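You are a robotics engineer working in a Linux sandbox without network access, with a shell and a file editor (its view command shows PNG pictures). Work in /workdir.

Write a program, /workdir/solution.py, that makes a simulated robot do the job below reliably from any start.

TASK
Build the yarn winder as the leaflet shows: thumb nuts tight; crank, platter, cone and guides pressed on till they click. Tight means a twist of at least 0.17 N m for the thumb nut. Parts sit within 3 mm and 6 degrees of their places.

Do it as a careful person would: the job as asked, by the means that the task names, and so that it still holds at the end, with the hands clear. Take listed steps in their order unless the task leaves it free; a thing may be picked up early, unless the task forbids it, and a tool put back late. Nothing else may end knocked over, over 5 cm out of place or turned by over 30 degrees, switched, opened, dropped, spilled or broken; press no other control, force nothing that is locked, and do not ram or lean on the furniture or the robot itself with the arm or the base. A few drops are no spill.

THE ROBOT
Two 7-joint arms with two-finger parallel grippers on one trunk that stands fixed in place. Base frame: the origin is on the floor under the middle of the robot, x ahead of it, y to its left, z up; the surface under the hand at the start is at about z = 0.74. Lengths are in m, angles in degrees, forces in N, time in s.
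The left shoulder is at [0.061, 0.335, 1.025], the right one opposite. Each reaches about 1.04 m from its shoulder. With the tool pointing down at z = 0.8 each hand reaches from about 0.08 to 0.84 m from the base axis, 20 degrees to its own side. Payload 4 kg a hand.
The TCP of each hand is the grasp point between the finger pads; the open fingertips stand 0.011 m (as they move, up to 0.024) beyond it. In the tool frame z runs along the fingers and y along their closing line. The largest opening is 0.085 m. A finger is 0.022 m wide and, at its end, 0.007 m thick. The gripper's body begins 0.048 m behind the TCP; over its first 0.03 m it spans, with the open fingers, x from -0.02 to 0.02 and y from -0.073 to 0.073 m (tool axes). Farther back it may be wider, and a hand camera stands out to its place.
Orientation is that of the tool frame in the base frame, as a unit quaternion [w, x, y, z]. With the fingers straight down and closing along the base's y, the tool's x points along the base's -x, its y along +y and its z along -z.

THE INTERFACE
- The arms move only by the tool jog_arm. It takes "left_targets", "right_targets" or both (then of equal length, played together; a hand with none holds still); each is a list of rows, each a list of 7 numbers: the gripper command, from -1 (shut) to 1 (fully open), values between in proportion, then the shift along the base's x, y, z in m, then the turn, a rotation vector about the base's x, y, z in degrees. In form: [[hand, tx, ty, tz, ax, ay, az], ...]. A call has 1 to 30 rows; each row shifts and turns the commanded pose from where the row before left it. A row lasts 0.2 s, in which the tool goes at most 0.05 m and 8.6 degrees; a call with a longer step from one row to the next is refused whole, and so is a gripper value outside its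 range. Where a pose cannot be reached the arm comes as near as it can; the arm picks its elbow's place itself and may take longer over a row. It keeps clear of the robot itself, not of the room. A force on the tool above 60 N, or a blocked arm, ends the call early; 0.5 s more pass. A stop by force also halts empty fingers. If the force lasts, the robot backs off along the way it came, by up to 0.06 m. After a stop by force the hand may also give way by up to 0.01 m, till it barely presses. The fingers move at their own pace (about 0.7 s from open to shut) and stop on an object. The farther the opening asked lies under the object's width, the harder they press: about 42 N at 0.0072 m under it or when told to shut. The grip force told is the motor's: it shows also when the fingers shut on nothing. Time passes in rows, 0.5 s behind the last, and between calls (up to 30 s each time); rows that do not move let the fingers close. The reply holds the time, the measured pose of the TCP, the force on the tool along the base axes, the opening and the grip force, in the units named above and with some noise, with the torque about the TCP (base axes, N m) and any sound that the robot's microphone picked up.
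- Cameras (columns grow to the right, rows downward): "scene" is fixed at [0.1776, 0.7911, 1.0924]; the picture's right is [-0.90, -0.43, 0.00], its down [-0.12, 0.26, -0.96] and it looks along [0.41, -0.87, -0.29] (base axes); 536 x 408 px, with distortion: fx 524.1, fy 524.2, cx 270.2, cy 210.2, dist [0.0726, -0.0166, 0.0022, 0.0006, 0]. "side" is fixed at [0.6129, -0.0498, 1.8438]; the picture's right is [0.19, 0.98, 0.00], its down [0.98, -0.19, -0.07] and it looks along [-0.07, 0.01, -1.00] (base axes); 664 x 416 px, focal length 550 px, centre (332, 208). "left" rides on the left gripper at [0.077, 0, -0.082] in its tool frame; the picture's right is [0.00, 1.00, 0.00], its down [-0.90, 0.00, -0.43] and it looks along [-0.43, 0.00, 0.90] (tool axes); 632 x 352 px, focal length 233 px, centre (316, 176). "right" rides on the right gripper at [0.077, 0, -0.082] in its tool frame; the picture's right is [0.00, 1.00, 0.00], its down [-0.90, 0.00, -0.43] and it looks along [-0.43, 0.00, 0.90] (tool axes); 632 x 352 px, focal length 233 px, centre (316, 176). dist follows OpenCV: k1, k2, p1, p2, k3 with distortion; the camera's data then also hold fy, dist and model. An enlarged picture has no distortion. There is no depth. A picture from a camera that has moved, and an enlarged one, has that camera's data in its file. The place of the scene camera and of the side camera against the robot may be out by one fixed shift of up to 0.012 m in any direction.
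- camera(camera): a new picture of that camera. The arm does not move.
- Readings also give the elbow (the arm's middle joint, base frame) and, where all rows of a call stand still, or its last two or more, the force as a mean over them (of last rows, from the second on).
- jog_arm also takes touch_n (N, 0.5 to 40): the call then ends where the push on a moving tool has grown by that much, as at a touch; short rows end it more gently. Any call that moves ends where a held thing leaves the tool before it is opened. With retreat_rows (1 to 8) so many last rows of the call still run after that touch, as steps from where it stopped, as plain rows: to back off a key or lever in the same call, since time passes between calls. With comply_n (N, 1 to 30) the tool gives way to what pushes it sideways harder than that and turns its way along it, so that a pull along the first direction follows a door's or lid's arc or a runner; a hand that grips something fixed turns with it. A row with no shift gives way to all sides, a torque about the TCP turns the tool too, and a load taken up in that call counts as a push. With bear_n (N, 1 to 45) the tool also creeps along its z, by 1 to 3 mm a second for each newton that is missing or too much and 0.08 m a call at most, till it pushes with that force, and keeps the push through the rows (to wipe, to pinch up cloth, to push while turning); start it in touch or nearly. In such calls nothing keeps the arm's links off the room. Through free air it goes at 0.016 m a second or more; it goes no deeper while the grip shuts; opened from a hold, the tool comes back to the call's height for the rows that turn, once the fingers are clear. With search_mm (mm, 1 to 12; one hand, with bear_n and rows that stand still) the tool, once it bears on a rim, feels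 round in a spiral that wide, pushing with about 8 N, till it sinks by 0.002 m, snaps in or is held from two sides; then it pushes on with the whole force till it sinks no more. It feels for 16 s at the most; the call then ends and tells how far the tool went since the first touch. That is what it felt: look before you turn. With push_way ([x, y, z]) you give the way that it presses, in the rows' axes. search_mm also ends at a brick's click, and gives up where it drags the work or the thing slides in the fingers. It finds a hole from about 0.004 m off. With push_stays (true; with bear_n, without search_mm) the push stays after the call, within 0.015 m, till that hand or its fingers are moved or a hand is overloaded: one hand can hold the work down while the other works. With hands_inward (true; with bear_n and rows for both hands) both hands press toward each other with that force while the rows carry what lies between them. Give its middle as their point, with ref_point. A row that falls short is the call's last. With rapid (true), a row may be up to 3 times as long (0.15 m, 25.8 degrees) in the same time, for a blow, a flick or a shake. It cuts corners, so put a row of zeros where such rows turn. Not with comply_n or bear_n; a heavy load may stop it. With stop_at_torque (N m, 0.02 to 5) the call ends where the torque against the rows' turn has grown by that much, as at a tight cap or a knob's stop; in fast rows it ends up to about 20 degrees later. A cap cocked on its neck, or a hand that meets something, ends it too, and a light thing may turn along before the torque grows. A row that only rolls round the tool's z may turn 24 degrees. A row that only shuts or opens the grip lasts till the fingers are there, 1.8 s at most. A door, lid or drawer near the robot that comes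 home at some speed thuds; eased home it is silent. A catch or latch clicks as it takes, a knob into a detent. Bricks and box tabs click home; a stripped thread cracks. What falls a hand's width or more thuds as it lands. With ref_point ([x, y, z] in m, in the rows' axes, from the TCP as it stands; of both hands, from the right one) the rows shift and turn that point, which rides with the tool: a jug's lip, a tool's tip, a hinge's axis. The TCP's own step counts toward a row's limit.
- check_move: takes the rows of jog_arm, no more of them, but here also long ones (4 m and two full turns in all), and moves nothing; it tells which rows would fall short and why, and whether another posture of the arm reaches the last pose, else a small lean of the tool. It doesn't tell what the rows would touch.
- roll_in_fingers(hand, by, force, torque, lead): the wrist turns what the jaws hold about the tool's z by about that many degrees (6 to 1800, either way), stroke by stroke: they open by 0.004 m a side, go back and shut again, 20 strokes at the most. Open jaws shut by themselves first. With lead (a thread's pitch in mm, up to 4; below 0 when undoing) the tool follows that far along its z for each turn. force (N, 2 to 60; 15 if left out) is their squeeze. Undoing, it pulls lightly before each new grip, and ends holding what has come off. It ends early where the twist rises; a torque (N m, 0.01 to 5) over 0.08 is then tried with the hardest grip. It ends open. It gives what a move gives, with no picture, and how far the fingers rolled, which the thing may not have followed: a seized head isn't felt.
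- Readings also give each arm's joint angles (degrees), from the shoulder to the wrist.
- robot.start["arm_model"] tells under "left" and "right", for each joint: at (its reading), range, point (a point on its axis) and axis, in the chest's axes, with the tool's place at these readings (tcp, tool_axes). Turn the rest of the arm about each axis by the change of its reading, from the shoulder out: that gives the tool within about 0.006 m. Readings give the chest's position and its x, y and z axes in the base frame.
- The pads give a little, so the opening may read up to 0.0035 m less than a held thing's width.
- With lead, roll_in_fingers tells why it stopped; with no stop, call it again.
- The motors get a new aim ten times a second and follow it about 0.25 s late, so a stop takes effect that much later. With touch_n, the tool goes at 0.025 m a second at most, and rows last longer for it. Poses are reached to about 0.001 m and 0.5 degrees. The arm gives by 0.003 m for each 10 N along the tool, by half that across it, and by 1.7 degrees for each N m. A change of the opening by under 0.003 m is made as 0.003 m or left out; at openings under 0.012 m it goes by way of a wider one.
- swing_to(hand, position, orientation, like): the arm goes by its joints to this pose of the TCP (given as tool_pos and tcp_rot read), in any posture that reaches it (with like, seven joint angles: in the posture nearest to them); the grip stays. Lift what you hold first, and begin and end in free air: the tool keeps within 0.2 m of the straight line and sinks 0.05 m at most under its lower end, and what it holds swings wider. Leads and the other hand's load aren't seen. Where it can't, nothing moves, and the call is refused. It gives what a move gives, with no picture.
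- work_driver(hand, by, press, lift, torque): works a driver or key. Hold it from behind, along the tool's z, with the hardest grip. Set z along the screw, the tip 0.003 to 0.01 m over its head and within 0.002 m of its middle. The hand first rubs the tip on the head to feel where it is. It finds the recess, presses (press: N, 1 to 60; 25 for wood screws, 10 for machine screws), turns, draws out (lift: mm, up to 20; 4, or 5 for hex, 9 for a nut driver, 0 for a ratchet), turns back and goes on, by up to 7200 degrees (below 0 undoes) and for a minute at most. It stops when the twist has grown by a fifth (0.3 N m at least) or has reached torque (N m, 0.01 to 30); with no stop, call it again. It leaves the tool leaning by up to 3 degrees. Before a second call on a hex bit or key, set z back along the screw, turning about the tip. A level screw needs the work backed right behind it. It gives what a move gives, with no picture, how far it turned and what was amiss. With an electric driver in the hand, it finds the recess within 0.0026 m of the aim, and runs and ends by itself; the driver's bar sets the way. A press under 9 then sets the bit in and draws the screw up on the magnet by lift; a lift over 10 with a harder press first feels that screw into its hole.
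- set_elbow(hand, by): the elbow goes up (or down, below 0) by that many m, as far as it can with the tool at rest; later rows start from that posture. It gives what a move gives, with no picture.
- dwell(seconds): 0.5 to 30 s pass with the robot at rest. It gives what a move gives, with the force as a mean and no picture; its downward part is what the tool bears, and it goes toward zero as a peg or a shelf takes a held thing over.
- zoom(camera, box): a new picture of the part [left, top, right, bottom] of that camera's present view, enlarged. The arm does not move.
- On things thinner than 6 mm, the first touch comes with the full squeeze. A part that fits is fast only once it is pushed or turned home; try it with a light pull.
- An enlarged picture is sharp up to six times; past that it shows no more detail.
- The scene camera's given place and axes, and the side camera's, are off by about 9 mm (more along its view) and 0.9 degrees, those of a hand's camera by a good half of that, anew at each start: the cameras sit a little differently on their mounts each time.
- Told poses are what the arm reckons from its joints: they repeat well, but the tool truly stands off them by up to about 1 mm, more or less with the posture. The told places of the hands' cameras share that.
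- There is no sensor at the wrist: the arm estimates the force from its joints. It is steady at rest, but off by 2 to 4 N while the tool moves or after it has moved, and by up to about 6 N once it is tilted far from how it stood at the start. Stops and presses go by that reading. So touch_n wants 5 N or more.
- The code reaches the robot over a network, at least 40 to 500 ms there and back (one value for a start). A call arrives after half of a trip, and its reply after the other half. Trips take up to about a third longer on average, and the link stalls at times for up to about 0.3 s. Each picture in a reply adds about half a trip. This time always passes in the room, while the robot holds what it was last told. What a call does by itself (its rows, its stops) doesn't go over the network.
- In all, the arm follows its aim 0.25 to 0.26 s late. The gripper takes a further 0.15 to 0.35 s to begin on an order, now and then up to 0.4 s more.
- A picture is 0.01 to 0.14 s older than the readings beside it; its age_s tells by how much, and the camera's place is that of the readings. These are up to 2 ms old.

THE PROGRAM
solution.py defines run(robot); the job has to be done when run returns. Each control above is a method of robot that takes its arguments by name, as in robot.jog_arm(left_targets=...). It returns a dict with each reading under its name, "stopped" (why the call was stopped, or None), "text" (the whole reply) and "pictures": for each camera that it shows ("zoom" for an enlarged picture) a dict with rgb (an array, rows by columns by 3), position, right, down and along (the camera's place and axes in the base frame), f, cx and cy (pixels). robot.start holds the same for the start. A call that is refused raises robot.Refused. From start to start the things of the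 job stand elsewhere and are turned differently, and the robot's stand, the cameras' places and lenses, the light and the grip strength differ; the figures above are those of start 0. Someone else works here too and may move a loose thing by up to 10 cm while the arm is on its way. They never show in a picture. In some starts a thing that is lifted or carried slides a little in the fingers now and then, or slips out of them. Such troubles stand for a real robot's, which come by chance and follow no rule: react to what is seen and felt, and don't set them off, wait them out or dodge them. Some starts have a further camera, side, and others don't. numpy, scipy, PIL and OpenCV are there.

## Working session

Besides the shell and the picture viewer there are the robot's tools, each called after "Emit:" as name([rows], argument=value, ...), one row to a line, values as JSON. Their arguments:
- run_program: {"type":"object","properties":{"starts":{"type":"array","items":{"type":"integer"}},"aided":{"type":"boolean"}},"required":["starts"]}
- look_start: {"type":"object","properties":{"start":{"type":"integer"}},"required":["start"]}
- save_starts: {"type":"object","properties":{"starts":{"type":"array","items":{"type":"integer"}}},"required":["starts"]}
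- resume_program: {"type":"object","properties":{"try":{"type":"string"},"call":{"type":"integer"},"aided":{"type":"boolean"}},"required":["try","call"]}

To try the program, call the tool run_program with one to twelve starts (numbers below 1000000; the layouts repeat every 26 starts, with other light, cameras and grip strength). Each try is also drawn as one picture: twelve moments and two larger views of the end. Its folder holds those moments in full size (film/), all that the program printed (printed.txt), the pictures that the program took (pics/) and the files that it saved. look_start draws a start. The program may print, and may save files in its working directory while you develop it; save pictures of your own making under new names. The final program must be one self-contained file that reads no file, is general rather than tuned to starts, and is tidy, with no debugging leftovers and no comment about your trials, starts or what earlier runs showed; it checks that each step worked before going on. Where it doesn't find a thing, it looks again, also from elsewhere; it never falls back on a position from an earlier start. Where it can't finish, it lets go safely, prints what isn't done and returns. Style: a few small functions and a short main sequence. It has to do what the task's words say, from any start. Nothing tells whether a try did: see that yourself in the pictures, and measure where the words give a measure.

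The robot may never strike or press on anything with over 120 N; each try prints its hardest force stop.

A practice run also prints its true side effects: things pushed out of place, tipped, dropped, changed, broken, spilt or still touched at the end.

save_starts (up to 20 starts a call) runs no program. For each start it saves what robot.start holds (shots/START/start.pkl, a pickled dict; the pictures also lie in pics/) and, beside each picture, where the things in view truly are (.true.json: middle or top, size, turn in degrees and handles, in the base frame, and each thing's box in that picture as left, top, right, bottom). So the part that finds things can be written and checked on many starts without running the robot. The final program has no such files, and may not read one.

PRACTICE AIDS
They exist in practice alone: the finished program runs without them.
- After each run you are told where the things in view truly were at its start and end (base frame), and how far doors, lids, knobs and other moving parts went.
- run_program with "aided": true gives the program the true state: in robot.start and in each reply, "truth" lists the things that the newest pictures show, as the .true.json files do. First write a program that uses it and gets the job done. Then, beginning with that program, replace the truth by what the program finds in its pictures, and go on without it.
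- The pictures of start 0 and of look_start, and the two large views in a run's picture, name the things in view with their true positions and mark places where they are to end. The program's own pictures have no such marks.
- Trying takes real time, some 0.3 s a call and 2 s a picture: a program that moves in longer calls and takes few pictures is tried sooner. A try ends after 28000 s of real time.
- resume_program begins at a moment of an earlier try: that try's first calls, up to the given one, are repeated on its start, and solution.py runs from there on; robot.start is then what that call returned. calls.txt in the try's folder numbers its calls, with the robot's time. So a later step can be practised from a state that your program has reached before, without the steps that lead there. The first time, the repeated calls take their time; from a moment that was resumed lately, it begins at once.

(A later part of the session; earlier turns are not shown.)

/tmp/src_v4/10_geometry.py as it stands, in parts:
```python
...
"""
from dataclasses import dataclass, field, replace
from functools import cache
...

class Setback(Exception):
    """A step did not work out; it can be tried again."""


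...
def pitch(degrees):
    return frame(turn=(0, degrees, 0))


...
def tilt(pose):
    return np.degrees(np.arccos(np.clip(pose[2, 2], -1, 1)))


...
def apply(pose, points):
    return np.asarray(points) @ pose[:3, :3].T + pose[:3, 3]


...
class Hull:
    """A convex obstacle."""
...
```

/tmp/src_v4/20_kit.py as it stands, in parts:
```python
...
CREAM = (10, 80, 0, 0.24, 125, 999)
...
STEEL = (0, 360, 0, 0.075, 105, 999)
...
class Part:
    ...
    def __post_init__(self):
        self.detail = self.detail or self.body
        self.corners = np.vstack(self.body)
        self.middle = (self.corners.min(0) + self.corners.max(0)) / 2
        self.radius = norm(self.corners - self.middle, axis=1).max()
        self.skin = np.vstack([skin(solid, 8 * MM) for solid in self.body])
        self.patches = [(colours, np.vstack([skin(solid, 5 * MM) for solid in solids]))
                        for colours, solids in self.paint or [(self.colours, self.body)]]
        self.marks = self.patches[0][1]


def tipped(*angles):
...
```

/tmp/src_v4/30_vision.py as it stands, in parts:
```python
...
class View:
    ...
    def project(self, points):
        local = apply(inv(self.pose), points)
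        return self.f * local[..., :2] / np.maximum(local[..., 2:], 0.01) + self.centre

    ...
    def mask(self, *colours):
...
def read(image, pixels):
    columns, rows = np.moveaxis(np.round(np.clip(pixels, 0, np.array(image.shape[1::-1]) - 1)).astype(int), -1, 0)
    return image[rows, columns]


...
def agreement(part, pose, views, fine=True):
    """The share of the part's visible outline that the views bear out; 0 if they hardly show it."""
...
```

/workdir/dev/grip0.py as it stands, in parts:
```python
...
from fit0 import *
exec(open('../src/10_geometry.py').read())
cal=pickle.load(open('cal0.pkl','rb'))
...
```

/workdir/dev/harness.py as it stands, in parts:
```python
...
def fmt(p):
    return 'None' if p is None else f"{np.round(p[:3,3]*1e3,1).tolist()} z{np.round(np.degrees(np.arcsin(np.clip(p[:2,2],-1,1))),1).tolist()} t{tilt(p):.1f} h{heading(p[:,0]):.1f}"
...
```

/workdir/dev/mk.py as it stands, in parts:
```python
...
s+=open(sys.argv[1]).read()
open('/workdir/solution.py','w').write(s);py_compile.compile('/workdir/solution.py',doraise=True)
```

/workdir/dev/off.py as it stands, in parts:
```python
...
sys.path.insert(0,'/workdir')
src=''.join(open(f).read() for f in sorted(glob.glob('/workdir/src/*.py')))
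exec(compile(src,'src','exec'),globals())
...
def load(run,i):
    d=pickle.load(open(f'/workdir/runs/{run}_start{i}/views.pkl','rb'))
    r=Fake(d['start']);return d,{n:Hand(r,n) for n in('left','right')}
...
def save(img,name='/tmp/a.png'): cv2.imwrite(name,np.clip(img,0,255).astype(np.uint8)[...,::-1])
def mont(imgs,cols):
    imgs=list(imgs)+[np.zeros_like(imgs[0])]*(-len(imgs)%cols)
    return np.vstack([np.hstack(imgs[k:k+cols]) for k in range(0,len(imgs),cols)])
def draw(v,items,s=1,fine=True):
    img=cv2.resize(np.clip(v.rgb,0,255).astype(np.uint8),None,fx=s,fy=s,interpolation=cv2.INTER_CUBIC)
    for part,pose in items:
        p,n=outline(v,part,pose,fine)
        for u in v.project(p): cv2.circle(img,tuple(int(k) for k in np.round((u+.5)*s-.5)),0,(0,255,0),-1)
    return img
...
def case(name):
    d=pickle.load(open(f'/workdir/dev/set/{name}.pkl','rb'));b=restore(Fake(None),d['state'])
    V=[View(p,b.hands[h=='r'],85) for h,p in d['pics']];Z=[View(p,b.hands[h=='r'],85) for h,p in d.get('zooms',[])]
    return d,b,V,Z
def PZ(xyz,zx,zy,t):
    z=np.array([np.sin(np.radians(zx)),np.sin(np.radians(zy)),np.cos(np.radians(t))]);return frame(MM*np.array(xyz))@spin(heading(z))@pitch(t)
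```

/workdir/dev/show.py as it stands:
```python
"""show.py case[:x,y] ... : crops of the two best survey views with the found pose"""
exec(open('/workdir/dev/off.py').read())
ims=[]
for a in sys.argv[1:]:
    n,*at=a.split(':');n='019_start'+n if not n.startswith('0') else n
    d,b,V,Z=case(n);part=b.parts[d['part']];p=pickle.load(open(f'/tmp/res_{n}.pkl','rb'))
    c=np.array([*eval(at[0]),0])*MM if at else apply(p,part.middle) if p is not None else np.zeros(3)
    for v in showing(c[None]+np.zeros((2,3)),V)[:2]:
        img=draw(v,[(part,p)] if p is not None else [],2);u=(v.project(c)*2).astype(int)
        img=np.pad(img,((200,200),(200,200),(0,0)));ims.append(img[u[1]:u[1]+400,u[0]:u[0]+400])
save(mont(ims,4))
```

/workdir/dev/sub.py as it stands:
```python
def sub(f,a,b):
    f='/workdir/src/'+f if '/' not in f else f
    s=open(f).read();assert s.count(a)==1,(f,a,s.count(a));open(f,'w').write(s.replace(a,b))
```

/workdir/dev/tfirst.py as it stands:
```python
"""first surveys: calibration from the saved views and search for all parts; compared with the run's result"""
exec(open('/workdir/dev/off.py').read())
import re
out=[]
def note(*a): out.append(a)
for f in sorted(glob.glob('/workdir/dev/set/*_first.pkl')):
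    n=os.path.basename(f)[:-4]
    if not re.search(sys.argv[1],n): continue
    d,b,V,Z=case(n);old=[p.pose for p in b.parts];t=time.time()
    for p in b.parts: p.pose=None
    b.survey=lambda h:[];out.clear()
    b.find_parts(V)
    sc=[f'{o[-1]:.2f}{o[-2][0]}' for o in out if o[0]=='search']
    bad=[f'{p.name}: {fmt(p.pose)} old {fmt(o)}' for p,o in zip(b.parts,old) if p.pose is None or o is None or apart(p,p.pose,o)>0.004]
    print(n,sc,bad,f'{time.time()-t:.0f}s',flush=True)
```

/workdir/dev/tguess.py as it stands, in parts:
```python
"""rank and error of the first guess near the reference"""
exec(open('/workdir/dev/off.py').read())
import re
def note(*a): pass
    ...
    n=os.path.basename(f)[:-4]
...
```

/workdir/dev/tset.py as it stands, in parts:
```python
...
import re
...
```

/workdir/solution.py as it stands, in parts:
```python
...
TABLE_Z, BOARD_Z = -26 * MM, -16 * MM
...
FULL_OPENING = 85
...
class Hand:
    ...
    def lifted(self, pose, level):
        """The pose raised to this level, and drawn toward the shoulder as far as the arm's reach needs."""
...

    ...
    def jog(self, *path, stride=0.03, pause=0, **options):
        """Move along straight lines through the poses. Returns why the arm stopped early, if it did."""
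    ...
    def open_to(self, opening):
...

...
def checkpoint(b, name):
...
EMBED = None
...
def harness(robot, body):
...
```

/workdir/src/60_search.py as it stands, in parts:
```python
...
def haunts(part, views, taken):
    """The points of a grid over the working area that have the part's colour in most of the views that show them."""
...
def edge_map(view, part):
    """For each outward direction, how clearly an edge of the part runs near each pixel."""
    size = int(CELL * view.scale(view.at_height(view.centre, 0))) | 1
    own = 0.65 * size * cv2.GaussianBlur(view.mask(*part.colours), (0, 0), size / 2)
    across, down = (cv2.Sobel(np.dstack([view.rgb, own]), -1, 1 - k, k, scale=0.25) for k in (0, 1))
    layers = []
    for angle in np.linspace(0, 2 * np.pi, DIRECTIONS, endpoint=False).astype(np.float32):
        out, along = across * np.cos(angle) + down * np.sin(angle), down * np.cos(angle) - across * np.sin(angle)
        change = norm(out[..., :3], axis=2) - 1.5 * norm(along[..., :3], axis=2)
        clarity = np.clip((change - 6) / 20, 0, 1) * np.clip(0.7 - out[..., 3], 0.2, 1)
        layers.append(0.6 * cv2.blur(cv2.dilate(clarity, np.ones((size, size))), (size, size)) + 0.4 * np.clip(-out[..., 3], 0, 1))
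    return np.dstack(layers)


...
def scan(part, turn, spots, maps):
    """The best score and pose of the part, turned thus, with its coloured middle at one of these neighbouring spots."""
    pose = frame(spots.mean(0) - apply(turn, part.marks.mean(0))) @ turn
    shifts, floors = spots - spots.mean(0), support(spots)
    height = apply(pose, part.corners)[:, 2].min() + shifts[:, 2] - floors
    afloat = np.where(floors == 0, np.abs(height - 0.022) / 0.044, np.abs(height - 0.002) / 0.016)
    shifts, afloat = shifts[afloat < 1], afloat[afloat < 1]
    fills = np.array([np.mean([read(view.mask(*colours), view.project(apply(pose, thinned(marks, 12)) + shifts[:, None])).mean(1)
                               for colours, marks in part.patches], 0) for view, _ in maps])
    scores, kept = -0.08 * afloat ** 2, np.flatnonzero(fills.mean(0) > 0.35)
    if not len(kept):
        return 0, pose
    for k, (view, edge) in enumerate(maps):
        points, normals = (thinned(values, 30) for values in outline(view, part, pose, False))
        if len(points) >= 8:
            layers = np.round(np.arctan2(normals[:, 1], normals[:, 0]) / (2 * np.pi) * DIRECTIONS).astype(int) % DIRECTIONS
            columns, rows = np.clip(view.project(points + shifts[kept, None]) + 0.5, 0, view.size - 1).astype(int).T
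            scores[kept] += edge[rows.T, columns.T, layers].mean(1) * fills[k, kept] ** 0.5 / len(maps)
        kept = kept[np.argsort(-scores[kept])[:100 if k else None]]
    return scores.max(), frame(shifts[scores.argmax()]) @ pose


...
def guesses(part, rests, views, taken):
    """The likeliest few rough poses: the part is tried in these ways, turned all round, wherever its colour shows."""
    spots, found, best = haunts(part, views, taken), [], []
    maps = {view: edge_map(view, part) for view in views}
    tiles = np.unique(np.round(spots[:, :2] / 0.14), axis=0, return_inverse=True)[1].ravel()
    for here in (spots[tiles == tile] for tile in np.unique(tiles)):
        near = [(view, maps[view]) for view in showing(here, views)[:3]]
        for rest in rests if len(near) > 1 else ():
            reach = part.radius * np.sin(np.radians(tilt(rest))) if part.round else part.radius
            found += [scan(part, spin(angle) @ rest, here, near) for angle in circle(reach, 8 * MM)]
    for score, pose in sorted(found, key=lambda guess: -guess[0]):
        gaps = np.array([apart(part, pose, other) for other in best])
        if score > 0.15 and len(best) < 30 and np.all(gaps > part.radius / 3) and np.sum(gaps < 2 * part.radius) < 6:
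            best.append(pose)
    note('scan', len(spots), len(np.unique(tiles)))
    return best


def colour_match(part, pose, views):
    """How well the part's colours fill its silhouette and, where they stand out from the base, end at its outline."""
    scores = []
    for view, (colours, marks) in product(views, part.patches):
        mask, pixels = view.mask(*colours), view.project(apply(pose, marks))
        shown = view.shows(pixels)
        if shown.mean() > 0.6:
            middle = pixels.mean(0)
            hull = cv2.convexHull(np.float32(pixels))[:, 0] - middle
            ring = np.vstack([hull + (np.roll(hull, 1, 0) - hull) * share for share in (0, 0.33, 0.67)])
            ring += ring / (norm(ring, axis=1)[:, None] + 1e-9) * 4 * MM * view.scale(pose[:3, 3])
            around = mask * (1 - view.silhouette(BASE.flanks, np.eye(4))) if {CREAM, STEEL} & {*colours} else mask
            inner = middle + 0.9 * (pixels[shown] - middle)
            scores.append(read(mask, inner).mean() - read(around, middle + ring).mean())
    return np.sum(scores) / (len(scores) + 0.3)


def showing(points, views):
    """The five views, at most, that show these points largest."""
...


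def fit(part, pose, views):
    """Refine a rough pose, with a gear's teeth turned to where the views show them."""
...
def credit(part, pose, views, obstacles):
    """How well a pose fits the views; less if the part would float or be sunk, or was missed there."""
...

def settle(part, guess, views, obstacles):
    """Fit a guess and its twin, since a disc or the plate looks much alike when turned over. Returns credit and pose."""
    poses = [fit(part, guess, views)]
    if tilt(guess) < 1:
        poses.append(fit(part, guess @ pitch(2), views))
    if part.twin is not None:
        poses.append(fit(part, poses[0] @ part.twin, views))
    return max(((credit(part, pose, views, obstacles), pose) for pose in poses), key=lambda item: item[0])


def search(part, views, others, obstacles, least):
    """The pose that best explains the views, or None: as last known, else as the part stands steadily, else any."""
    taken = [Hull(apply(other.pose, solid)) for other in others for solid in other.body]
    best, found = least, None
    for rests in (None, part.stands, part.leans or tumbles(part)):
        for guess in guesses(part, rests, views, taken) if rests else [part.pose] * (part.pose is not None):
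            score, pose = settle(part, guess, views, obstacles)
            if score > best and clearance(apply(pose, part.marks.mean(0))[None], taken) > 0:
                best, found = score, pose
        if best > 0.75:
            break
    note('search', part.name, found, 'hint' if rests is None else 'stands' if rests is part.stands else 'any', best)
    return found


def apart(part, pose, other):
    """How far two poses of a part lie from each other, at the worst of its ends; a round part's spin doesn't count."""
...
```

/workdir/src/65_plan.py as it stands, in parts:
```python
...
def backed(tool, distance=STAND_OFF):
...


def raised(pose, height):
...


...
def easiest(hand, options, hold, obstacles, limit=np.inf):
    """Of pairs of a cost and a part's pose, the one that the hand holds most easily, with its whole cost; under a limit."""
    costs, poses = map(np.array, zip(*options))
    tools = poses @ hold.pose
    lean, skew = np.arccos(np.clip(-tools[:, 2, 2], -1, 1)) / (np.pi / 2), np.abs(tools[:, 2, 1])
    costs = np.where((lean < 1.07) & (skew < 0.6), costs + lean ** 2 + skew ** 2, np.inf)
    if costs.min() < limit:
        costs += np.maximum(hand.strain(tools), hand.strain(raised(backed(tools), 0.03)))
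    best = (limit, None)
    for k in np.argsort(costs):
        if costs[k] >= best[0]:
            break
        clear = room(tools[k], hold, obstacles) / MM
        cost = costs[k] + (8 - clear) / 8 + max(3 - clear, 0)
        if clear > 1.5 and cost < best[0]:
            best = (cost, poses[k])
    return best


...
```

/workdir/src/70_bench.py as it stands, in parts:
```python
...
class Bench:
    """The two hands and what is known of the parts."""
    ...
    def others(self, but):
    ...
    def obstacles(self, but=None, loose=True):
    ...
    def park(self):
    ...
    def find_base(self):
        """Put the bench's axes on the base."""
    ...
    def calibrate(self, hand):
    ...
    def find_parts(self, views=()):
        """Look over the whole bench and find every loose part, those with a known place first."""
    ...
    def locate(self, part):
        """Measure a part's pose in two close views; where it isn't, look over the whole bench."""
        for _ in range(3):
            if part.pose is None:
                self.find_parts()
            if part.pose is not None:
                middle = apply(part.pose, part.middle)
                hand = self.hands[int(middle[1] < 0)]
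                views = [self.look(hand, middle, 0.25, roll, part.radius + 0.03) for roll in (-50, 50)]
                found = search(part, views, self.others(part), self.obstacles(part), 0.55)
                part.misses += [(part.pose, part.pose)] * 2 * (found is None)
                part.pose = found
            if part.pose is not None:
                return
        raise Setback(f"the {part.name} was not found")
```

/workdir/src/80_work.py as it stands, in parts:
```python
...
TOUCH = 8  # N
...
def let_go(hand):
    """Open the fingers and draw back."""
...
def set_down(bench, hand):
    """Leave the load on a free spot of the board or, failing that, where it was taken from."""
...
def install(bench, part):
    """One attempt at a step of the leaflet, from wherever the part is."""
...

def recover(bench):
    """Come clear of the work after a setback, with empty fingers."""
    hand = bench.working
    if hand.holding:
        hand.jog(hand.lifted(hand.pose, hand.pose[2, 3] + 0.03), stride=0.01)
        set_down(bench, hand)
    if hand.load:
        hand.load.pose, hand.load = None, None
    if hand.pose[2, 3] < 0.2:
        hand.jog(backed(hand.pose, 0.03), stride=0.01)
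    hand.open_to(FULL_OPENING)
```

```bash
sleep 575; cat /tmp/first.txt; tail -n +10 /tmp/tset.txt; top -bn1 | head -12 | tail -6
```

```text
015_start0_first ['0.86s', '0.93s', '0.92s', '1.00s', '0.97s', '0.97s', '0.89s', '0.92s', '0.93s', '0.87s', '0.81s'] [] 124s
015_start10_first ['0.88s', '0.92s', '0.96s', '1.00s', '0.98s', '0.95s', '0.58a', '0.98s', '0.96s', '0.89s', '0.86s'] ['crank: [-96.1, -384.6, -7.5] z[44.0, -46.0] t91.3 h44.1 old [-95.0, -384.9, -4.6] z[42.9, -47.1] t91.4 h42.9'] 340s
015_start1_first ['0.94s', '0.93s', '0.91s', '1.00s', '0.98s', '0.96s', '0.88s', '0.93s', '0.97s', '0.88s', '0.86s'] [] 172s
015_start2_first ['0.45a', '0.96s', '0.93s', '1.00s', '0.99s', '0.98s', '0.88s', '0.97s', '0.96s', '0.89s', '0.87s'] ['idler gear: None old [8.9, 295.7, -15.5] z[0.0, 0.0] t0.0 h4.5'] 198s
start16_idler-gear1 same any 0.90 (438, 5) 26s
start16_large-gear1 same stands 0.92 (984, 7) 19s
start16_left-thumb-nut1 same stands 0.89 (195, 4) 6s
start16_platter1 [-1.5, 44.0, 48.7] z[-11.1, 30.8] t33.1 h-9.9 | old None None stands 0.79 (28535, 26) 10s
start16_right-thumb-nut1 same stands 1.00 (363, 3) 6s
start16_small-gear1 same stands 0.88 (318, 3) 26s
start16_winding-cone1 same stands 0.94 (7645, 10) 6s
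start17_crank1 [-53.1, -38.6, 18.6] z[5.0, -85.0] t89.8 h-174.9 | old None None any 0.56 (841, 11) 140s
start17_far-yarn-guide1 [71.7, 206.4, -14.4] z[-16.3, -68.0] t75.6 h-102.9 | old None None stands 0.80 (45922, 33) 15s
start17_gear-plate1 [91.7, -15.7, -11.1] z[-17.6, 0.3] t17.6 h0.3 | old [ 91.  -15.5 -11.8] 0.0 stands 0.90 (25732, 22) 20s
start17_idler-gear1 same stands 0.96 (544, 4) 21s
start17_large-gear1 same any 0.86 (1104, 3) 60s
start17_left-thumb-nut1 same stands 0.95 (197, 3) 8s
start17_platter1 [-61.4, 5.0, -2.0] z[-48.4, 0.4] t48.4 h20.3 | old None None stands 0.85 (40596, 33) 12s
start17_right-thumb-nut1 same stands 0.91 (330, 4) 6s
start17_small-gear1 [6.2, 125.9, 20.5] z[5.7, 48.9] t130.5 h-113.0 | old [  6.9 133.2  13.7] 50.1 any 0.92 (378, 5) 57s
start17_winding-cone1 same stands 0.92 (3910, 8) 6s
start18_crank1 same any 0.74 (1009, 9) 101s
  PID USER      PR  NI    VIRT    RES    SHR S  %CPU  %MEM     TIME+ COMMAND
 6262 agent     20   0  776764 392444  57016 R 102.2   9.6  14:05.83 python3.13
 6263 agent     20   0  722472 337060  56896 R 102.2   8.3  14:07.56 python3.13
    1 root      10 -10   66420  13572   9968 S   0.0   0.3   2:33.97 process_a+
    2 root      20   0       0      0      0 S   0.0   0.0   0:00.00 kthreadd
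    3 root      20   0       0      0      0 S   0.0   0.0   0:00.00 pool_work+
```

```bash
cd /workdir; export OMP_NUM_THREADS=1; pkill -f tfirst.py; pkill -f tset.py; cat > /tmp/t1.py <<'EOF'
exec(open('/workdir/dev/off.py').read())
def note(*a): pass
ims=[]
for n,i,p in (('015_start2_first',0,None),('015_start5_idler-gear2',0,PZ([34.6,164.4,-16.3],-3.4,3.1,4.6)),('015_start4_idler-gear0',0,PZ([83.8,236.7,4.3],-2.4,0.1,177.6))):
    d,b,V,Z=case(n);part=b.parts[i];p=part.pose if p is None else p
    taken=[Hull(apply(o.pose,s)) for o in b.others(part) for s in o.body]*('first' not in n)
    sp=haunts(part,V,taken);c=apply(p,part.marks.mean(0))
    print(n,part.name,fmt(p),'spots',len(sp),'near',(norm(sp-c,axis=1)<0.01).sum())
    G=guesses(part,part.stands,V,taken)
    for g in [p]+G[:6]:
        s,q=settle(part,g,V,b.obstacles(part));vs=showing(apply(q,part.marks),V)
        print('  ',fmt(g),'->',f'{s:.2f}',fmt(q),np.round([agreement(part,q,[v]) for v in vs],2),f'{colour_match(part,q,vs):.2f}')
    vs=showing(apply(p,part.marks),V)
    for v in (vs+vs)[:4]:
        img=draw(v,[(part,G[0])],3,False);u=(v.project(c)*3).astype(int)
        m=cv2.resize(v.mask(*part.patches[0][0]),None,fx=3,fy=3,interpolation=0)[...,None]*np.array([255,255,255]);
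        for im in (img,m):
            im=np.pad(im,((100,100),(100,100),(0,0)));ims.append(im[u[1]:u[1]+200,u[0]:u[0]+200])
save(mont(ims,8))
EOF
python3 /tmp/t1.py
```

```text
015_start2_first idler gear [8.9, 295.7, -15.5] z[0.0, 0.0] t0.0 h4.5 spots 318 near 17
   [8.9, 295.7, -15.5] z[0.0, 0.0] t0.0 h4.5 -> 0.91 [9.0, 295.3, -15.0] z[-0.2, -0.7] t0.7 h4.2 [0.87 0.87 0.94 0.95 0.9 ] 0.78
   [13.9, 289.8, -4.6] z[-18.0, 72.0] t90.0 h108.0 -> -0.01 [11.1, 290.6, -6.8] z[-15.9, 73.1] t84.4 h158.9 [0.55 0.69 0.69 0.65 0.64] 0.78
   [6.1, 302.5, -4.6] z[-0.0, -90.0] t90.0 h-90.0 -> -0.06 [8.6, 302.1, -7.0] z[-0.2, -87.8] t92.2 h28.4 [0.56 0.62 0.68 0.61 0.66] 0.75
   [9.7, 290.7, -4.6] z[-36.0, 54.0] t90.0 h126.0 -> -0.17 [6.6, 299.9, -9.1] z[30.8, -58.9] t93.6 h9.9 [0.65 0.63 0.69 0.62 0.65] 0.72
   [8.1, 290.8, 1.4] z[36.0, 54.0] t90.0 h54.0 -> -0.07 [7.4, 292.2, -6.1] z[34.2, 55.8] t90.4 h-36.2 [0.62 0.58 0.64 0.49 0.65] 0.68
   [8.3, 301.3, -4.6] z[36.0, -54.0] t90.0 h-54.0 -> -0.11 [7.8, 299.9, -7.2] z[36.1, -53.6] t86.2 h-59.0 [0.55 0.65 0.71 0.56 0.58] 0.66
   [11.3, 299.7, 1.4] z[-54.0, -36.0] t90.0 h-144.0 -> -0.02 [11.5, 299.8, -4.4] z[-54.1, -35.7] t86.5 h137.2 [0.48 0.66 0.6  0.52 0.56] 0.60
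015_start5_idler-gear2 idler gear [34.6, 164.4, -16.3] z[-3.4, 3.1] t4.6 h137.6 spots 262 near 19
   [34.6, 164.4, -16.3] z[-3.4, 3.1] t4.6 h137.6 -> 0.76 [34.6, 163.6, -17.2] z[-2.5, 2.5] t3.6 h131.6 [0.83 0.74 0.81 0.93 0.96] 0.78
   [35.9, 157.5, -4.6] z[0.0, 90.0] t90.0 h90.0 -> -0.13 [34.3, 159.3, -10.1] z[-0.5, 87.8] t92.1 h-10.6 [0.6  0.61 0.82 0.72 0.72] 0.81
   [34.1, 164.2, 1.4] z[18.0, -72.0] t90.0 h-72.0 -> 0.05 [33.9, 165.4, -4.7] z[18.2, -71.8] t90.8 h-165.6 [0.61 0.7  0.69 0.69 0.64] 0.62
   [33.9, 151.8, 1.4] z[18.0, 72.0] t90.0 h72.0 -> 0.34 [35.6, 148.9, 3.1] z[18.7, 70.6] t94.9 h-147.9 [0.55 0.63 0.74 0.64 0.62] 0.53
   [30.1, 164.5, 1.4] z[-0.0, -90.0] t90.0 h-90.0 -> 0.01 [32.2, 165.5, -5.0] z[-3.8, -86.2] t90.6 h16.0 [0.62 0.69 0.63 0.67 0.64] 0.61
   [38.1, 158.2, 7.4] z[-18.0, -72.0] t90.0 h-108.0 -> 0.36 [35.2, 148.2, 4.2] z[17.7, 71.3] t95.6 h152.2 [0.69 0.64 0.66 0.64 0.57] 0.49
   [37.9, 151.8, 7.4] z[-18.0, 72.0] t90.0 h108.0 -> 0.44 [37.6, 149.6, 5.7] z[-23.7, 65.1] t97.0 h-60.5 [0.55 0.69 0.69 0.59 0.56] 0.55
015_start4_idler-gear0 idler gear [83.8, 236.7, 4.3] z[-2.4, 0.1] t177.6 h-2.4 spots 296 near 20
   [83.8, 236.7, 4.3] z[-2.4, 0.1] t177.6 h-2.4 -> 0.85 [83.8, 236.8, 3.7] z[-4.7, 0.4] t175.3 h-4.2 [0.98 0.87 0.79 0.87] 0.75
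   [82.1, 242.2, 1.4] z[18.0, -72.0] t90.0 h-72.0 -> 0.32 [84.9, 234.1, 0.5] z[-16.1, 73.6] t87.0 h-127.7 [0.45 0.68 0.68 0.63] 0.75
   [87.7, 230.7, -4.6] z[-36.0, 54.0] t90.0 h126.0 -> 0.09 [80.9, 239.7, -3.4] z[29.4, -60.3] t86.7 h49.1 [0.61 0.63 0.59 0.54] 0.73
   [83.9, 235.5, 7.4] z[0.0, 90.0] t90.0 h90.0 -> 0.40 [82.7, 242.3, 2.1] z[3.6, -85.3] t93.0 h-146.8 [0.52 0.7  0.57 0.71] 0.72
   [86.1, 248.2, 7.4] z[-18.0, -72.0] t90.0 h-108.0 -> 0.44 [84.4, 247.1, 5.6] z[-16.0, -73.2] t85.0 h-45.4 [0.38 0.57 0.54 0.5 ] 0.67
   [89.2, 238.1, 7.4] z[-54.0, 36.0] t90.0 h144.0 -> 0.32 [87.9, 237.0, 3.0] z[-48.4, 41.5] t87.6 h178.8 [0.45 0.64 0.47 0.56] 0.64
   [87.9, 241.2, 1.4] z[-36.0, -54.0] t90.0 h-126.0 -> 0.24 [82.0, 234.4, 0.2] z[30.7, 59.3] t91.2 h137.5 [0.56 0.6  0.7  0.57] 0.65
```

View /tmp/a.png

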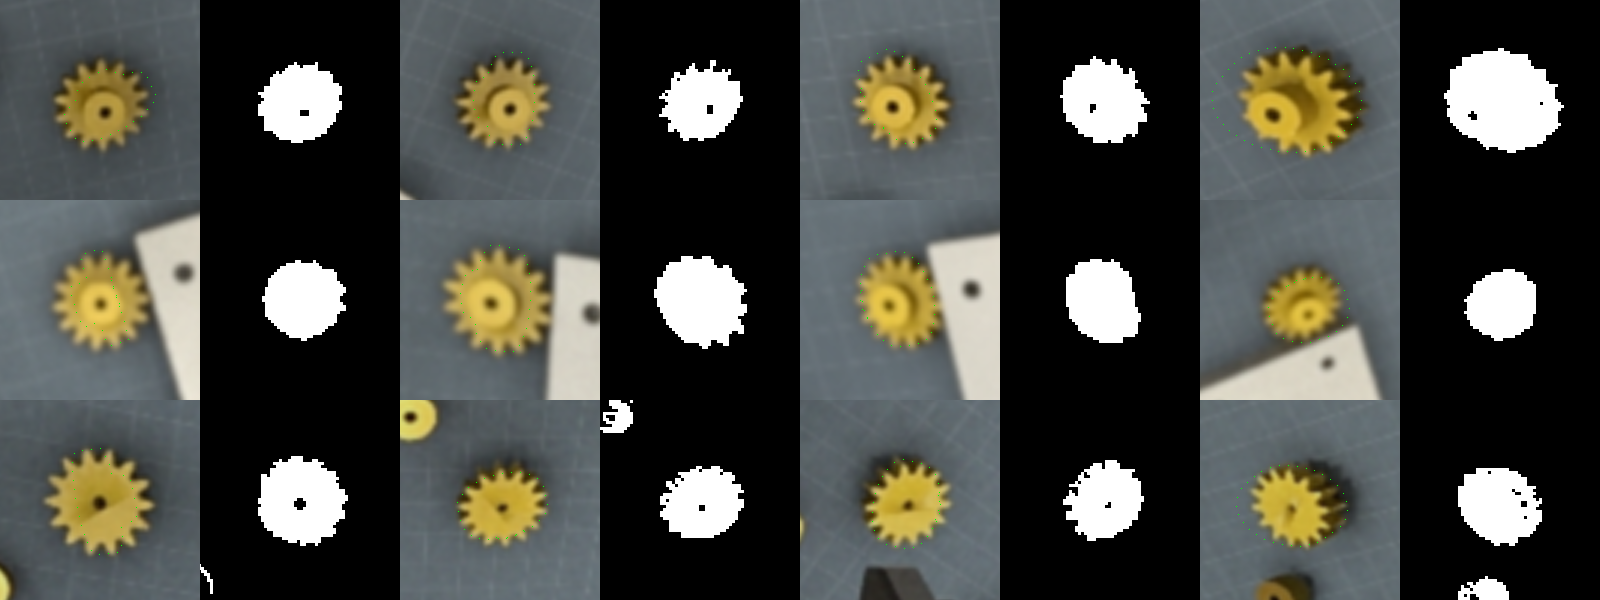

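```bash
cd /workdir; export OMP_NUM_THREADS=1; cat > /tmp/ed.py <<'EOF'
exec(open('/workdir/dev/sub.py').read())
sub('20_kit.py','''        self.marks = self.patches[0][1]
''','''        self.marks = self.patches[0][1]
        self.pale = bool({CREAM, STEEL} & {*self.colours})  # it does not stand out from the base
''')
sub('60_search.py','if {CREAM, STEEL} & {*colours} else mask','if part.pale else mask')
sub('60_search.py','np.clip(0.7 - out[..., 3], 0.2, 1)','np.clip((0.7 if part.pale else 0.3) - out[..., 3], 0.1, 1)')
sub('60_search.py','''        gaps = np.array([apart(part, pose, other) for other in best])
        if score > 0.15 and len(best) < 30 and np.all(gaps > part.radius / 3) and np.sum(gaps < 2 * part.radius) < 6:
''','''        gaps = np.array([apart(part, pose, other) for other in best if abs(tilt(other) - tilt(pose)) < 25])
        if score > 0.15 and len(best) < 30 and np.all(gaps > part.radius / 3) and np.sum(gaps < 2 * part.radius) < 4:
''')
EOF
python3 /tmp/ed.py; python3 /tmp/t1.py | cut -c1-120 | grep -v 't90.0 h.*->'
(timeout 500 python3 dev/tguess.py '015|018_start[01]' 0,1,2,4,5,6,8 > /tmp/first.txt 2>&1 &) ; timeout 500 python3 dev/tguess.py '019|018_start[24]' 0,1,2,4,5,6,8 > /tmp/first2.txt 2>&1; cat /tmp/first.txt /tmp/first2.txt
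```

```text
015_start2_first idler gear [8.9, 295.7, -15.5] z[0.0, 0.0] t0.0 h4.5 spots 318 near 17
   [8.9, 295.7, -15.5] z[0.0, 0.0] t0.0 h4.5 -> 0.91 [9.0, 295.3, -15.0] z[-0.2, -0.7] t0.7 h4.2 [0.87 0.87 0.94 0.95 0.
   [5.6, 296.1, -23.5] z[0.0, 0.0] t0.0 h0.0 -> 0.91 [9.0, 295.4, -15.1] z[-0.1, -0.8] t0.8 h4.3 [0.86 0.87 0.94 0.94 0.
015_start5_idler-gear2 idler gear [34.6, 164.4, -16.3] z[-3.4, 3.1] t4.6 h137.6 spots 262 near 19
   [34.6, 164.4, -16.3] z[-3.4, 3.1] t4.6 h137.6 -> 0.76 [34.6, 163.6, -17.2] z[-2.5, 2.5] t3.6 h131.6 [0.83 0.74 0.81 0
   [29.6, 164.1, -17.5] z[0.0, 0.0] t0.0 h0.0 -> 0.89 [33.7, 164.7, -16.6] z[0.0, 0.0] t0.0 h0.8 [0.88 0.82 0.89 0.92 0.
015_start4_idler-gear0 idler gear [83.8, 236.7, 4.3] z[-2.4, 0.1] t177.6 h-2.4 spots 296 near 20
   [83.8, 236.7, 4.3] z[-2.4, 0.1] t177.6 h-2.4 -> 0.85 [83.8, 236.8, 3.7] z[-4.7, 0.4] t175.3 h-4.2 [0.98 0.87 0.79 0.8
   [83.6, 230.1, -17.5] z[0.0, 0.0] t0.0 h0.0 -> 0.58 [84.3, 234.6, 0.9] z[-2.0, 3.3] t176.1 h174.6 [0.65 0.89 0.8  0.55
015_start0 ['idler 1/6:5', 'small 0/10:2', 'large 0/6:7', 'left 1/17:5', 'right 0/17:4', 'crank 0/5:3', 'windi 10/22:8'] 36s
015_start10 ['idler 3/8:7', 'small 0/11:3', 'large 0/5:4', 'left 0/16:4', 'right 2/16:4', 'crank 1/4:7', 'windi 0/20:4'] 35s
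015_start1 ['idler 0/6:3', 'small 0/12:11', 'large 0/5:4', 'left 6/21:5', 'right 1/21:5', 'crank 0/5:3', 'windi 0/17:2'] 34s
015_start2 ['idler 4/9:9', 'small 0/8:1', 'large 0/6:4', 'left 3/19:3', 'right 1/19:2', 'crank 0/4:8', 'windi 0/12:4'] 33s
015_start4 ['small 0/9:10', 'large 0/5:8', 'left 1/17:4', 'right 5/17:3', 'crank 0/5:1', 'windi 0/23:2'] 31s
015_start5 ['idler 0/5:5', 'small 0/8:2', 'large 0/6:4', 'left 3/16:2', 'right 3/16:4', 'crank 0/4:7', 'windi 0/18:3'] 35s
018_start0 ['idler 0/6:5', 'small 0/10:4', 'large 0/6:6', 'left 3/16:4', 'right 0/16:4', 'crank 0/6:4', 'windi 9/21:8'] 35s
018_start1 ['idler 0/7:2', 'small 0/12:10', 'large 0/5:4', 'left 7/21:5', 'right 2/21:6', 'crank 0/5:3', 'windi 0/19:2'] 35s
018_start2 ['idler 2/7:3', 'small 0/8:1', 'large 0/6:4', 'left 4/17:3', 'right 1/17:5', 'crank 1/4:8', 'windi 0/18:3'] 36s
018_start4 ['idler 0/5:4', 'small 0/9:10', 'large 0/5:8', 'left 1/20:4', 'right 8/20:3', 'crank 0/4:1', 'windi 0/23:2'] 34s
019_start16 ['idler 0/8:2', 'small 0/11:1', 'large 0/6:7', 'left 3/22:3', 'right 1/22:2', 'crank 0/3:4', 'windi 0/19:8'] 35s
019_start17 ['idler 3/14:8', 'small 0/9:3', 'large 0/5:21', 'left 0/15:3', 'right 0/15:4', 'crank 0/4:2', 'windi 0/19:2'] 34s
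019_start18 ['idler 0/9:8', 'small 0/9:11', 'large 0/5:7', 'left 3/20:4', 'right 0/19:6', 'crank 0/3:4', 'windi 0/22:1'] 35s
019_start19 ['idler 0/13:2', 'small 0/10:7', 'large 0/6:3', 'left 2/15:3', 'right 0/15:4', 'crank 0/6:14', 'windi 0/22:2'] 35s
019_start20 ['idler 1/5:6', 'small 0/10:3', 'large 0/5:11', 'left 1/18:8', 'right 0/12:13', 'crank 0/5:3', 'windi 0/23:2'] 34s
019_start21 ['idler 0/5:11', 'small 0/10:2', 'large 0/6:3', 'left 6/19:4', 'right 1/19:4', 'crank 0/5:4', 'windi 0/17:3'] 34s
```

```bash
cd /workdir; export OMP_NUM_THREADS=1; cat > /tmp/ed.py <<'EOF'
exec(open('/workdir/dev/sub.py').read())
sub('60_search.py','np.abs(height - 0.022) / 0.044, np.abs(height - 0.002) / 0.016)','np.abs(height - 0.022) / 0.05, np.maximum(-height / 0.012, height / 0.02))')
sub('60_search.py','-0.08 * afloat ** 2','-0.15 * afloat ** 2')
s=open('/workdir/src/60_search.py').read()
a=s.index('def settle(');b=s.index('def search(')
s=s[:a]+'''def settle(part, guess, views, obstacles):
    """Fit a guess, also free to tilt and turned into its twin, and fit the best once more. Returns credit and pose."""
    def best_of(guesses):
        poses = [fit(part, pose, views) for pose in guesses]
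        return [(credit(part, pose, views, obstacles), pose) for pose in poses]

    found = best_of([guess] + [guess @ pitch(2)] * bool(tilt(guess) < 1))
    if part.twin is not None:
        found += best_of([found[0][1] @ part.twin])
    score, pose = max(found, key=lambda item: item[0])
    return max([(score, pose)] + best_of([pose] * bool(0.35 < score < 0.85)), key=lambda item: item[0])


'''.replace('best_of','rated')+s[b:]
open('/workdir/src/60_search.py','w').write(s)
EOF
python3 /tmp/ed.py; python3 /tmp/t1.py | cut -c1-120 | grep -v 't90.0 h.*->'
nohup python3 dev/tset.py 'start(2|4|5|16|17|18)_' > /tmp/tset.txt 2>&1 &
nohup sh -c "python3 dev/tset.py 'start(19|20|21)_' > /tmp/tset2.txt 2>&1; python3 dev/tfirst.py '015_start[245]|019' > /tmp/first.txt 2>&1" >/dev/null 2>&1 &
sleep 500
```

```text
015_start2_first idler gear [8.9, 295.7, -15.5] z[0.0, 0.0] t0.0 h4.5 spots 318 near 17
   [8.9, 295.7, -15.5] z[0.0, 0.0] t0.0 h4.5 -> 0.91 [9.0, 295.3, -15.0] z[-0.2, -0.7] t0.7 h4.2 [0.87 0.87 0.94 0.95 0.
   [11.6, 296.1, -17.5] z[0.0, 0.0] t0.0 h0.0 -> 0.91 [9.0, 295.3, -15.0] z[-0.2, -0.7] t0.7 h4.1 [0.87 0.87 0.93 0.95 0
015_start5_idler-gear2 idler gear [34.6, 164.4, -16.3] z[-3.4, 3.1] t4.6 h137.6 spots 262 near 19
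   [34.6, 164.4, -16.3] z[-3.4, 3.1] t4.6 h137.6 -> 0.85 [33.5, 164.2, -16.7] z[1.0, 2.0] t2.2 h129.2 [0.87 0.79 0.89 0.
   [29.6, 164.1, -17.5] z[0.0, 0.0] t0.0 h0.0 -> 0.89 [33.7, 164.7, -16.6] z[0.0, 0.0] t0.0 h0.8 [0.88 0.82 0.89 0.92 0.
015_start4_idler-gear0 idler gear [83.8, 236.7, 4.3] z[-2.4, 0.1] t177.6 h-2.4 spots 296 near 20
   [83.8, 236.7, 4.3] z[-2.4, 0.1] t177.6 h-2.4 -> 0.85 [83.8, 236.8, 3.7] z[-4.7, 0.4] t175.3 h-4.2 [0.98 0.87 0.79 0.8
   [83.6, 230.1, -17.5] z[0.0, 0.0] t0.0 h0.0 -> 0.71 [83.4, 235.9, 2.4] z[-0.6, 5.7] t174.3 h173.3 [0.85 0.84 0.74 0.67
```

```bash
cd /workdir; cat > /tmp/ed.py <<'EOF'
exec(open('/workdir/dev/sub.py').read())
sub('10_geometry.py','''class Setback(Exception):
''','''class Failure(Exception):
    """The job can't be finished."""


class Setback(Failure):
''')
sub('10_geometry.py','''from dataclasses import''','''from contextlib import suppress
from dataclasses import''')
sub('70_bench.py','''        for _ in range(3):
            if part.pose is None:
                self.find_parts()''','''        for _ in range(5):
            if part.pose is None:
                self.find_parts()''')
sub('70_bench.py','raise Setback(f"the {part.name} was not found")','raise Failure(f"the {part.name} was not found")')
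sub('65_plan.py','''    costs, poses = map(np.array, zip(*options))
''','''    if not options:
        return limit, None
    costs, poses = map(np.array, zip(*options))
''')
s=open('/workdir/src/80_work.py').read()
a=s.index('def recover(')
s=s[:a].rstrip()+'\n'
open('/workdir/src/80_work.py','w').write(s)
open('/workdir/src/90_main.py','w').write('''

# ---------------------------------------------------------------- the job

def come_clear(bench):
    """Get the fingers empty, open and away from the work."""
    hand = bench.working
    if hand.holding:
        hand.jog(hand.lifted(hand.pose, hand.pose[2, 3] + 0.03), stride=0.01)
        with suppress(Setback):
            set_down(bench, hand)
    if hand.holding:
        hand.jog(raised(hand.pose, TABLE_Z - hand.pose[2, 3]), stride=0.005, touch_n=TOUCH)
        let_go(hand)
    if hand.load:
        hand.load.pose, hand.load = None, None
    if hand.pose[2, 3] < 0.2:
        hand.jog(backed(hand.pose, 0.03), stride=0.01)
    hand.open_to(FULL_OPENING)


def persist(bench, step, *arguments):
    """Try a step till it works, coming clear after each setback."""
    for attempt in range(10):
        try:
            if attempt:
                come_clear(bench)
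            return step(bench, *arguments)
        except Setback as setback:
            print(f"Setback: {setback}.")
    raise Failure("there were too many setbacks")


def get_bearings(bench):
    bench.find_base()
    bench.find_parts([view for hand in bench.hands for view in bench.calibrate(hand)])


def withdraw(bench):
    come_clear(bench)
    bench.park()


def run(robot):
    bench = Bench(robot)
    try:
        persist(bench, get_bearings)
        for part in bench.parts:
            persist(bench, install, part)
        print("The yarn winder is built.")
    except Failure as failure:
        print(f"Stopping, as {failure}. Not done:", ", ".join(part.name for part in bench.parts if not part.done))
    with suppress(Failure):
        persist(bench, withdraw)
''')
EOF
python3 /tmp/ed.py
cat > dev/e4.py <<'EOF'
def traced(b, stop_on_failure=True):
    """the job of run(), with checkpoints"""
    tries=[0]
    def step(b,part):
        if tries[0]: checkpoint(b,f'setback {part.name} {tries[0]}')
        tries[0]+=1
        try: install(b,part)
        except Setback as s: note('SETBACK',s);raise Setback(str(s).replace('was stopped: stopped','')[:48]) from None
    if not EMBED:
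        persist(b,get_bearings);checkpoint(b,'surveyed')
    for part in b.parts:
        if part.done: continue
        tries[0]=0
        try: persist(b,step,part)
        except Failure as f:
            print('NOT DONE',part.name,f);note('FAILURE',f);break
        checkpoint(b,'placed '+part.name)
    else: print('ALL DONE')
    persist(b,withdraw)
def run(robot): harness(robot,traced)
EOF
cat > dev/final.py <<'EOF'
"""build the final solution.py: the sources without their note() lines"""
import glob,re,py_compile
s=''.join(open(f).read() for f in sorted(glob.glob('/workdir/src/*.py')))
s=''.join(l for l in s.splitlines(True) if not re.match(r'\s*note\(',l))
s=re.sub(r'\n*(# -{20,})',r'\n\n\n\1',s)
assert 'note(' not in s
open('/workdir/solution.py','w').write(s);py_compile.compile('/workdir/solution.py',doraise=True);print(len(s.splitlines()),'lines')
EOF
python3 dev/final.py; sleep 400; cat /tmp/tset.txt /tmp/tset2.txt | grep -v ' same ' | cut -c1-150; grep -c same /tmp/tset.txt /tmp/tset2.txt
```

```text
1497 lines
start2_small-gear0 [-39.6, 177.8, 6.6] z[-6.9, 68.6] t110.1 h-49.2 | old None None stands 0.79 (308, 2) 21s
start2_small-gear1 [-132.2, 138.5, -4.2] z[53.8, 35.6] t95.6 h-125.8 | old None None stands 0.91 (288, 5) 21s
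start4_idler-gear0 [83.8, 236.5, 3.8] z[-3.2, 2.1] t176.2 h175.4 | old None None any 0.85 (296, 2) 47s
start5_idler-gear0 [54.5, 400.2, -17.0] z[-0.0, 0.0] t0.0 h1.7 | old None None stands 0.93 (309, 4) 11s
start5_idler-gear2 [33.7, 164.7, -16.6] z[0.0, 0.0] t0.0 h0.8 | old None None stands 0.89 (262, 3) 13s
start2_idler-gear1 [20.6, 24.8, 21.9] z[-34.0, -16.9] t140.9 h165.0 | old [15.1 21.5 13.3] 40.0 any 0.81 (410, 4) 62s
start16_far-yarn-guide1 [62.2, 183.7, -4.3] z[-22.8, -65.3] t80.8 h-102.9 | old [ 101.9 -374.5  -17.9] 0.0 any 0.51 (33897, 25) 110s
start16_platter1 [-1.5, 44.0, 48.7] z[-11.1, 30.8] t33.1 h-9.9 | old None None stands 0.79 (28535, 26) 12s
start17_crank1 [-53.5, -38.7, 19.3] z[6.0, -83.9] t91.3 h-175.0 | old None None any 0.56 (841, 11) 127s
start17_far-yarn-guide1 [71.7, 206.4, -14.4] z[-16.3, -68.0] t75.6 h-102.9 | old None None stands 0.80 (45922, 33) 19s
start17_gear-plate1 [91.7, -15.7, -11.1] z[-17.6, 0.3] t17.6 h0.3 | old [ 91.  -15.5 -11.8] 0.0 stands 0.90 (25732, 22) 22s
start17_platter1 [-61.3, 5.0, -2.0] z[-48.4, 0.4] t48.4 h21.3 | old None None stands 0.85 (40596, 33) 12s
start17_small-gear1 [6.2, 125.9, 20.5] z[5.8, 48.8] t130.6 h-68.6 | old [  6.9 133.2  13.7] 50.1 stands 0.92 (378, 5) 24s
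start18_crank2 [-25.6, -272.1, 11.9] z[-5.6, -24.5] t154.8 h-101.7 | old [ -24.8 -270.     4.9] 148.8 any 0.61 (2208, 13) 109s
start18_far-yarn-guide1 [90.4, 301.3, -13.6] z[2.3, -84.9] t85.5 h-70.4 | old [  93.1 -375.9  -18. ] 0.0 any 0.62 (30007, 21) 110s
start18_platter1 [-0.3, 37.4, 47.1] z[0.6, -25.3] t25.3 h53.9 | old None None stands 0.77 (18047, 14) 12s
start19_crank1 [-14.2, -94.2, 55.1] z[-29.1, -60.7] t93.0 h135.0 | old None None any 0.71 (207, 6) 49s
start19_far-yarn-guide1 [244.5, 227.3, 77.5] z[-22.0, -4.8] t157.4 h69.7 | old [  93.5 -375.9  -18. ] 0.0 any 0.58 (23041, 19) 75s
start19_platter1 [-0.7, 125.4, -0.6] z[-0.0, 0.0] t0.0 h20.8 | old None None stands 0.95 (34244, 21) 14s
start19_right-thumb-nut1 [23.3, -161.9, -9.0] z[-1.9, -30.1] t30.2 h-50.2 | old [  24.2 -167.3  -16.2] 0.8 any 0.70 (341, 5) 17s
start19_winding-cone1 [-219.9, -110.0, -5.9] z[11.2, 78.6] t87.9 h95.1 | old [-210.8 -111.    -8.4] 91.8 any 0.67 (3456, 10) 26s
start20_platter1 [-17.9, -283.0, 18.8] z[-38.6, -6.4] t140.6 h58.4 | old [ -39.  -285.4   -7.6] 41.6 stands 0.82 (22172, 17) 13s
start20_right-thumb-nut1 [15.0, -183.1, -17.9] z[0.0, -0.0] t0.0 h4.3 | old [  14.8 -183.2   -3. ] 179.3 stands 0.82 (338, 4) 8s
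start21_far-yarn-guide1 [126.4, 166.2, -12.1] z[-34.1, -55.7] t86.7 h175.5 | old [  95.  -375.8  -17.3] 0.0 stands 0.82 (32698, 26) 12s
start21_platter1 [17.4, 153.5, 22.5] z[0.8, 1.4] t178.3 h174.5 | old None None stands 0.86 (30990, 25) 11s
/tmp/tset.txt:21
/tmp/tset2.txt:26
```

```bash
cd /workdir; export OMP_NUM_THREADS=1; python3 -c "
import pickle,numpy as np
for n in ('019_start19_far-yarn-guide1',): print(pickle.load(open('/tmp/oldres/res_'+n+'.pkl','rb'))[:3,3])"; python3 dev/show.py 19_far-yarn-guide1:60,200 19_right-thumb-nut1 19_winding-cone1 20_right-thumb-nut1; cat /tmp/first.txt
```

```text
[ 0.14679232  0.22441077 -0.01388044]
015_start2_first ['0.91s', '0.96s', '0.93s', '1.00s', '0.99s', '0.98s', '0.92s', '0.97s', '0.96s', '0.90s', '0.87s'] [] 163s
015_start4_first ['0.54a', '0.85s', '0.92s', '1.00s', '0.96s', '0.86s', '0.83s', '0.95s', '0.97s', '0.88s', '0.87s'] ['idler gear: [7.3, 420.1, -10.2] z[-15.1, 3.6] t15.5 h-62.9 old None'] 185s
015_start5_first ['0.83s', '0.83s', '0.94s', '1.00s', '0.97s', '0.95s', '0.81s', '0.91s', '0.97s', '0.87s', '0.82s'] ['gear plate: [135.1, -8.0, -4.2] z[-0.4, 0.0] t0.4 h-0.0 old [135.1, -8.1, -4.3] z[0.0, 0.0] t0.0 h-179.9', 'platter: [-112.0, 261.2, -17.7] z[-0.0, -0.0] t0.0 h-4.9 old [-113.2, 262.6, 17.2] z[3.1, -3.5] t175.3 h-51.6'] 192s
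019_start16_first ['0.96s', '0.92s', '0.90a', '1.00s', '0.98s', '0.97s', '0.92s', '0.90s', '0.97s', '0.87s', '0.83s'] [] 247s
```

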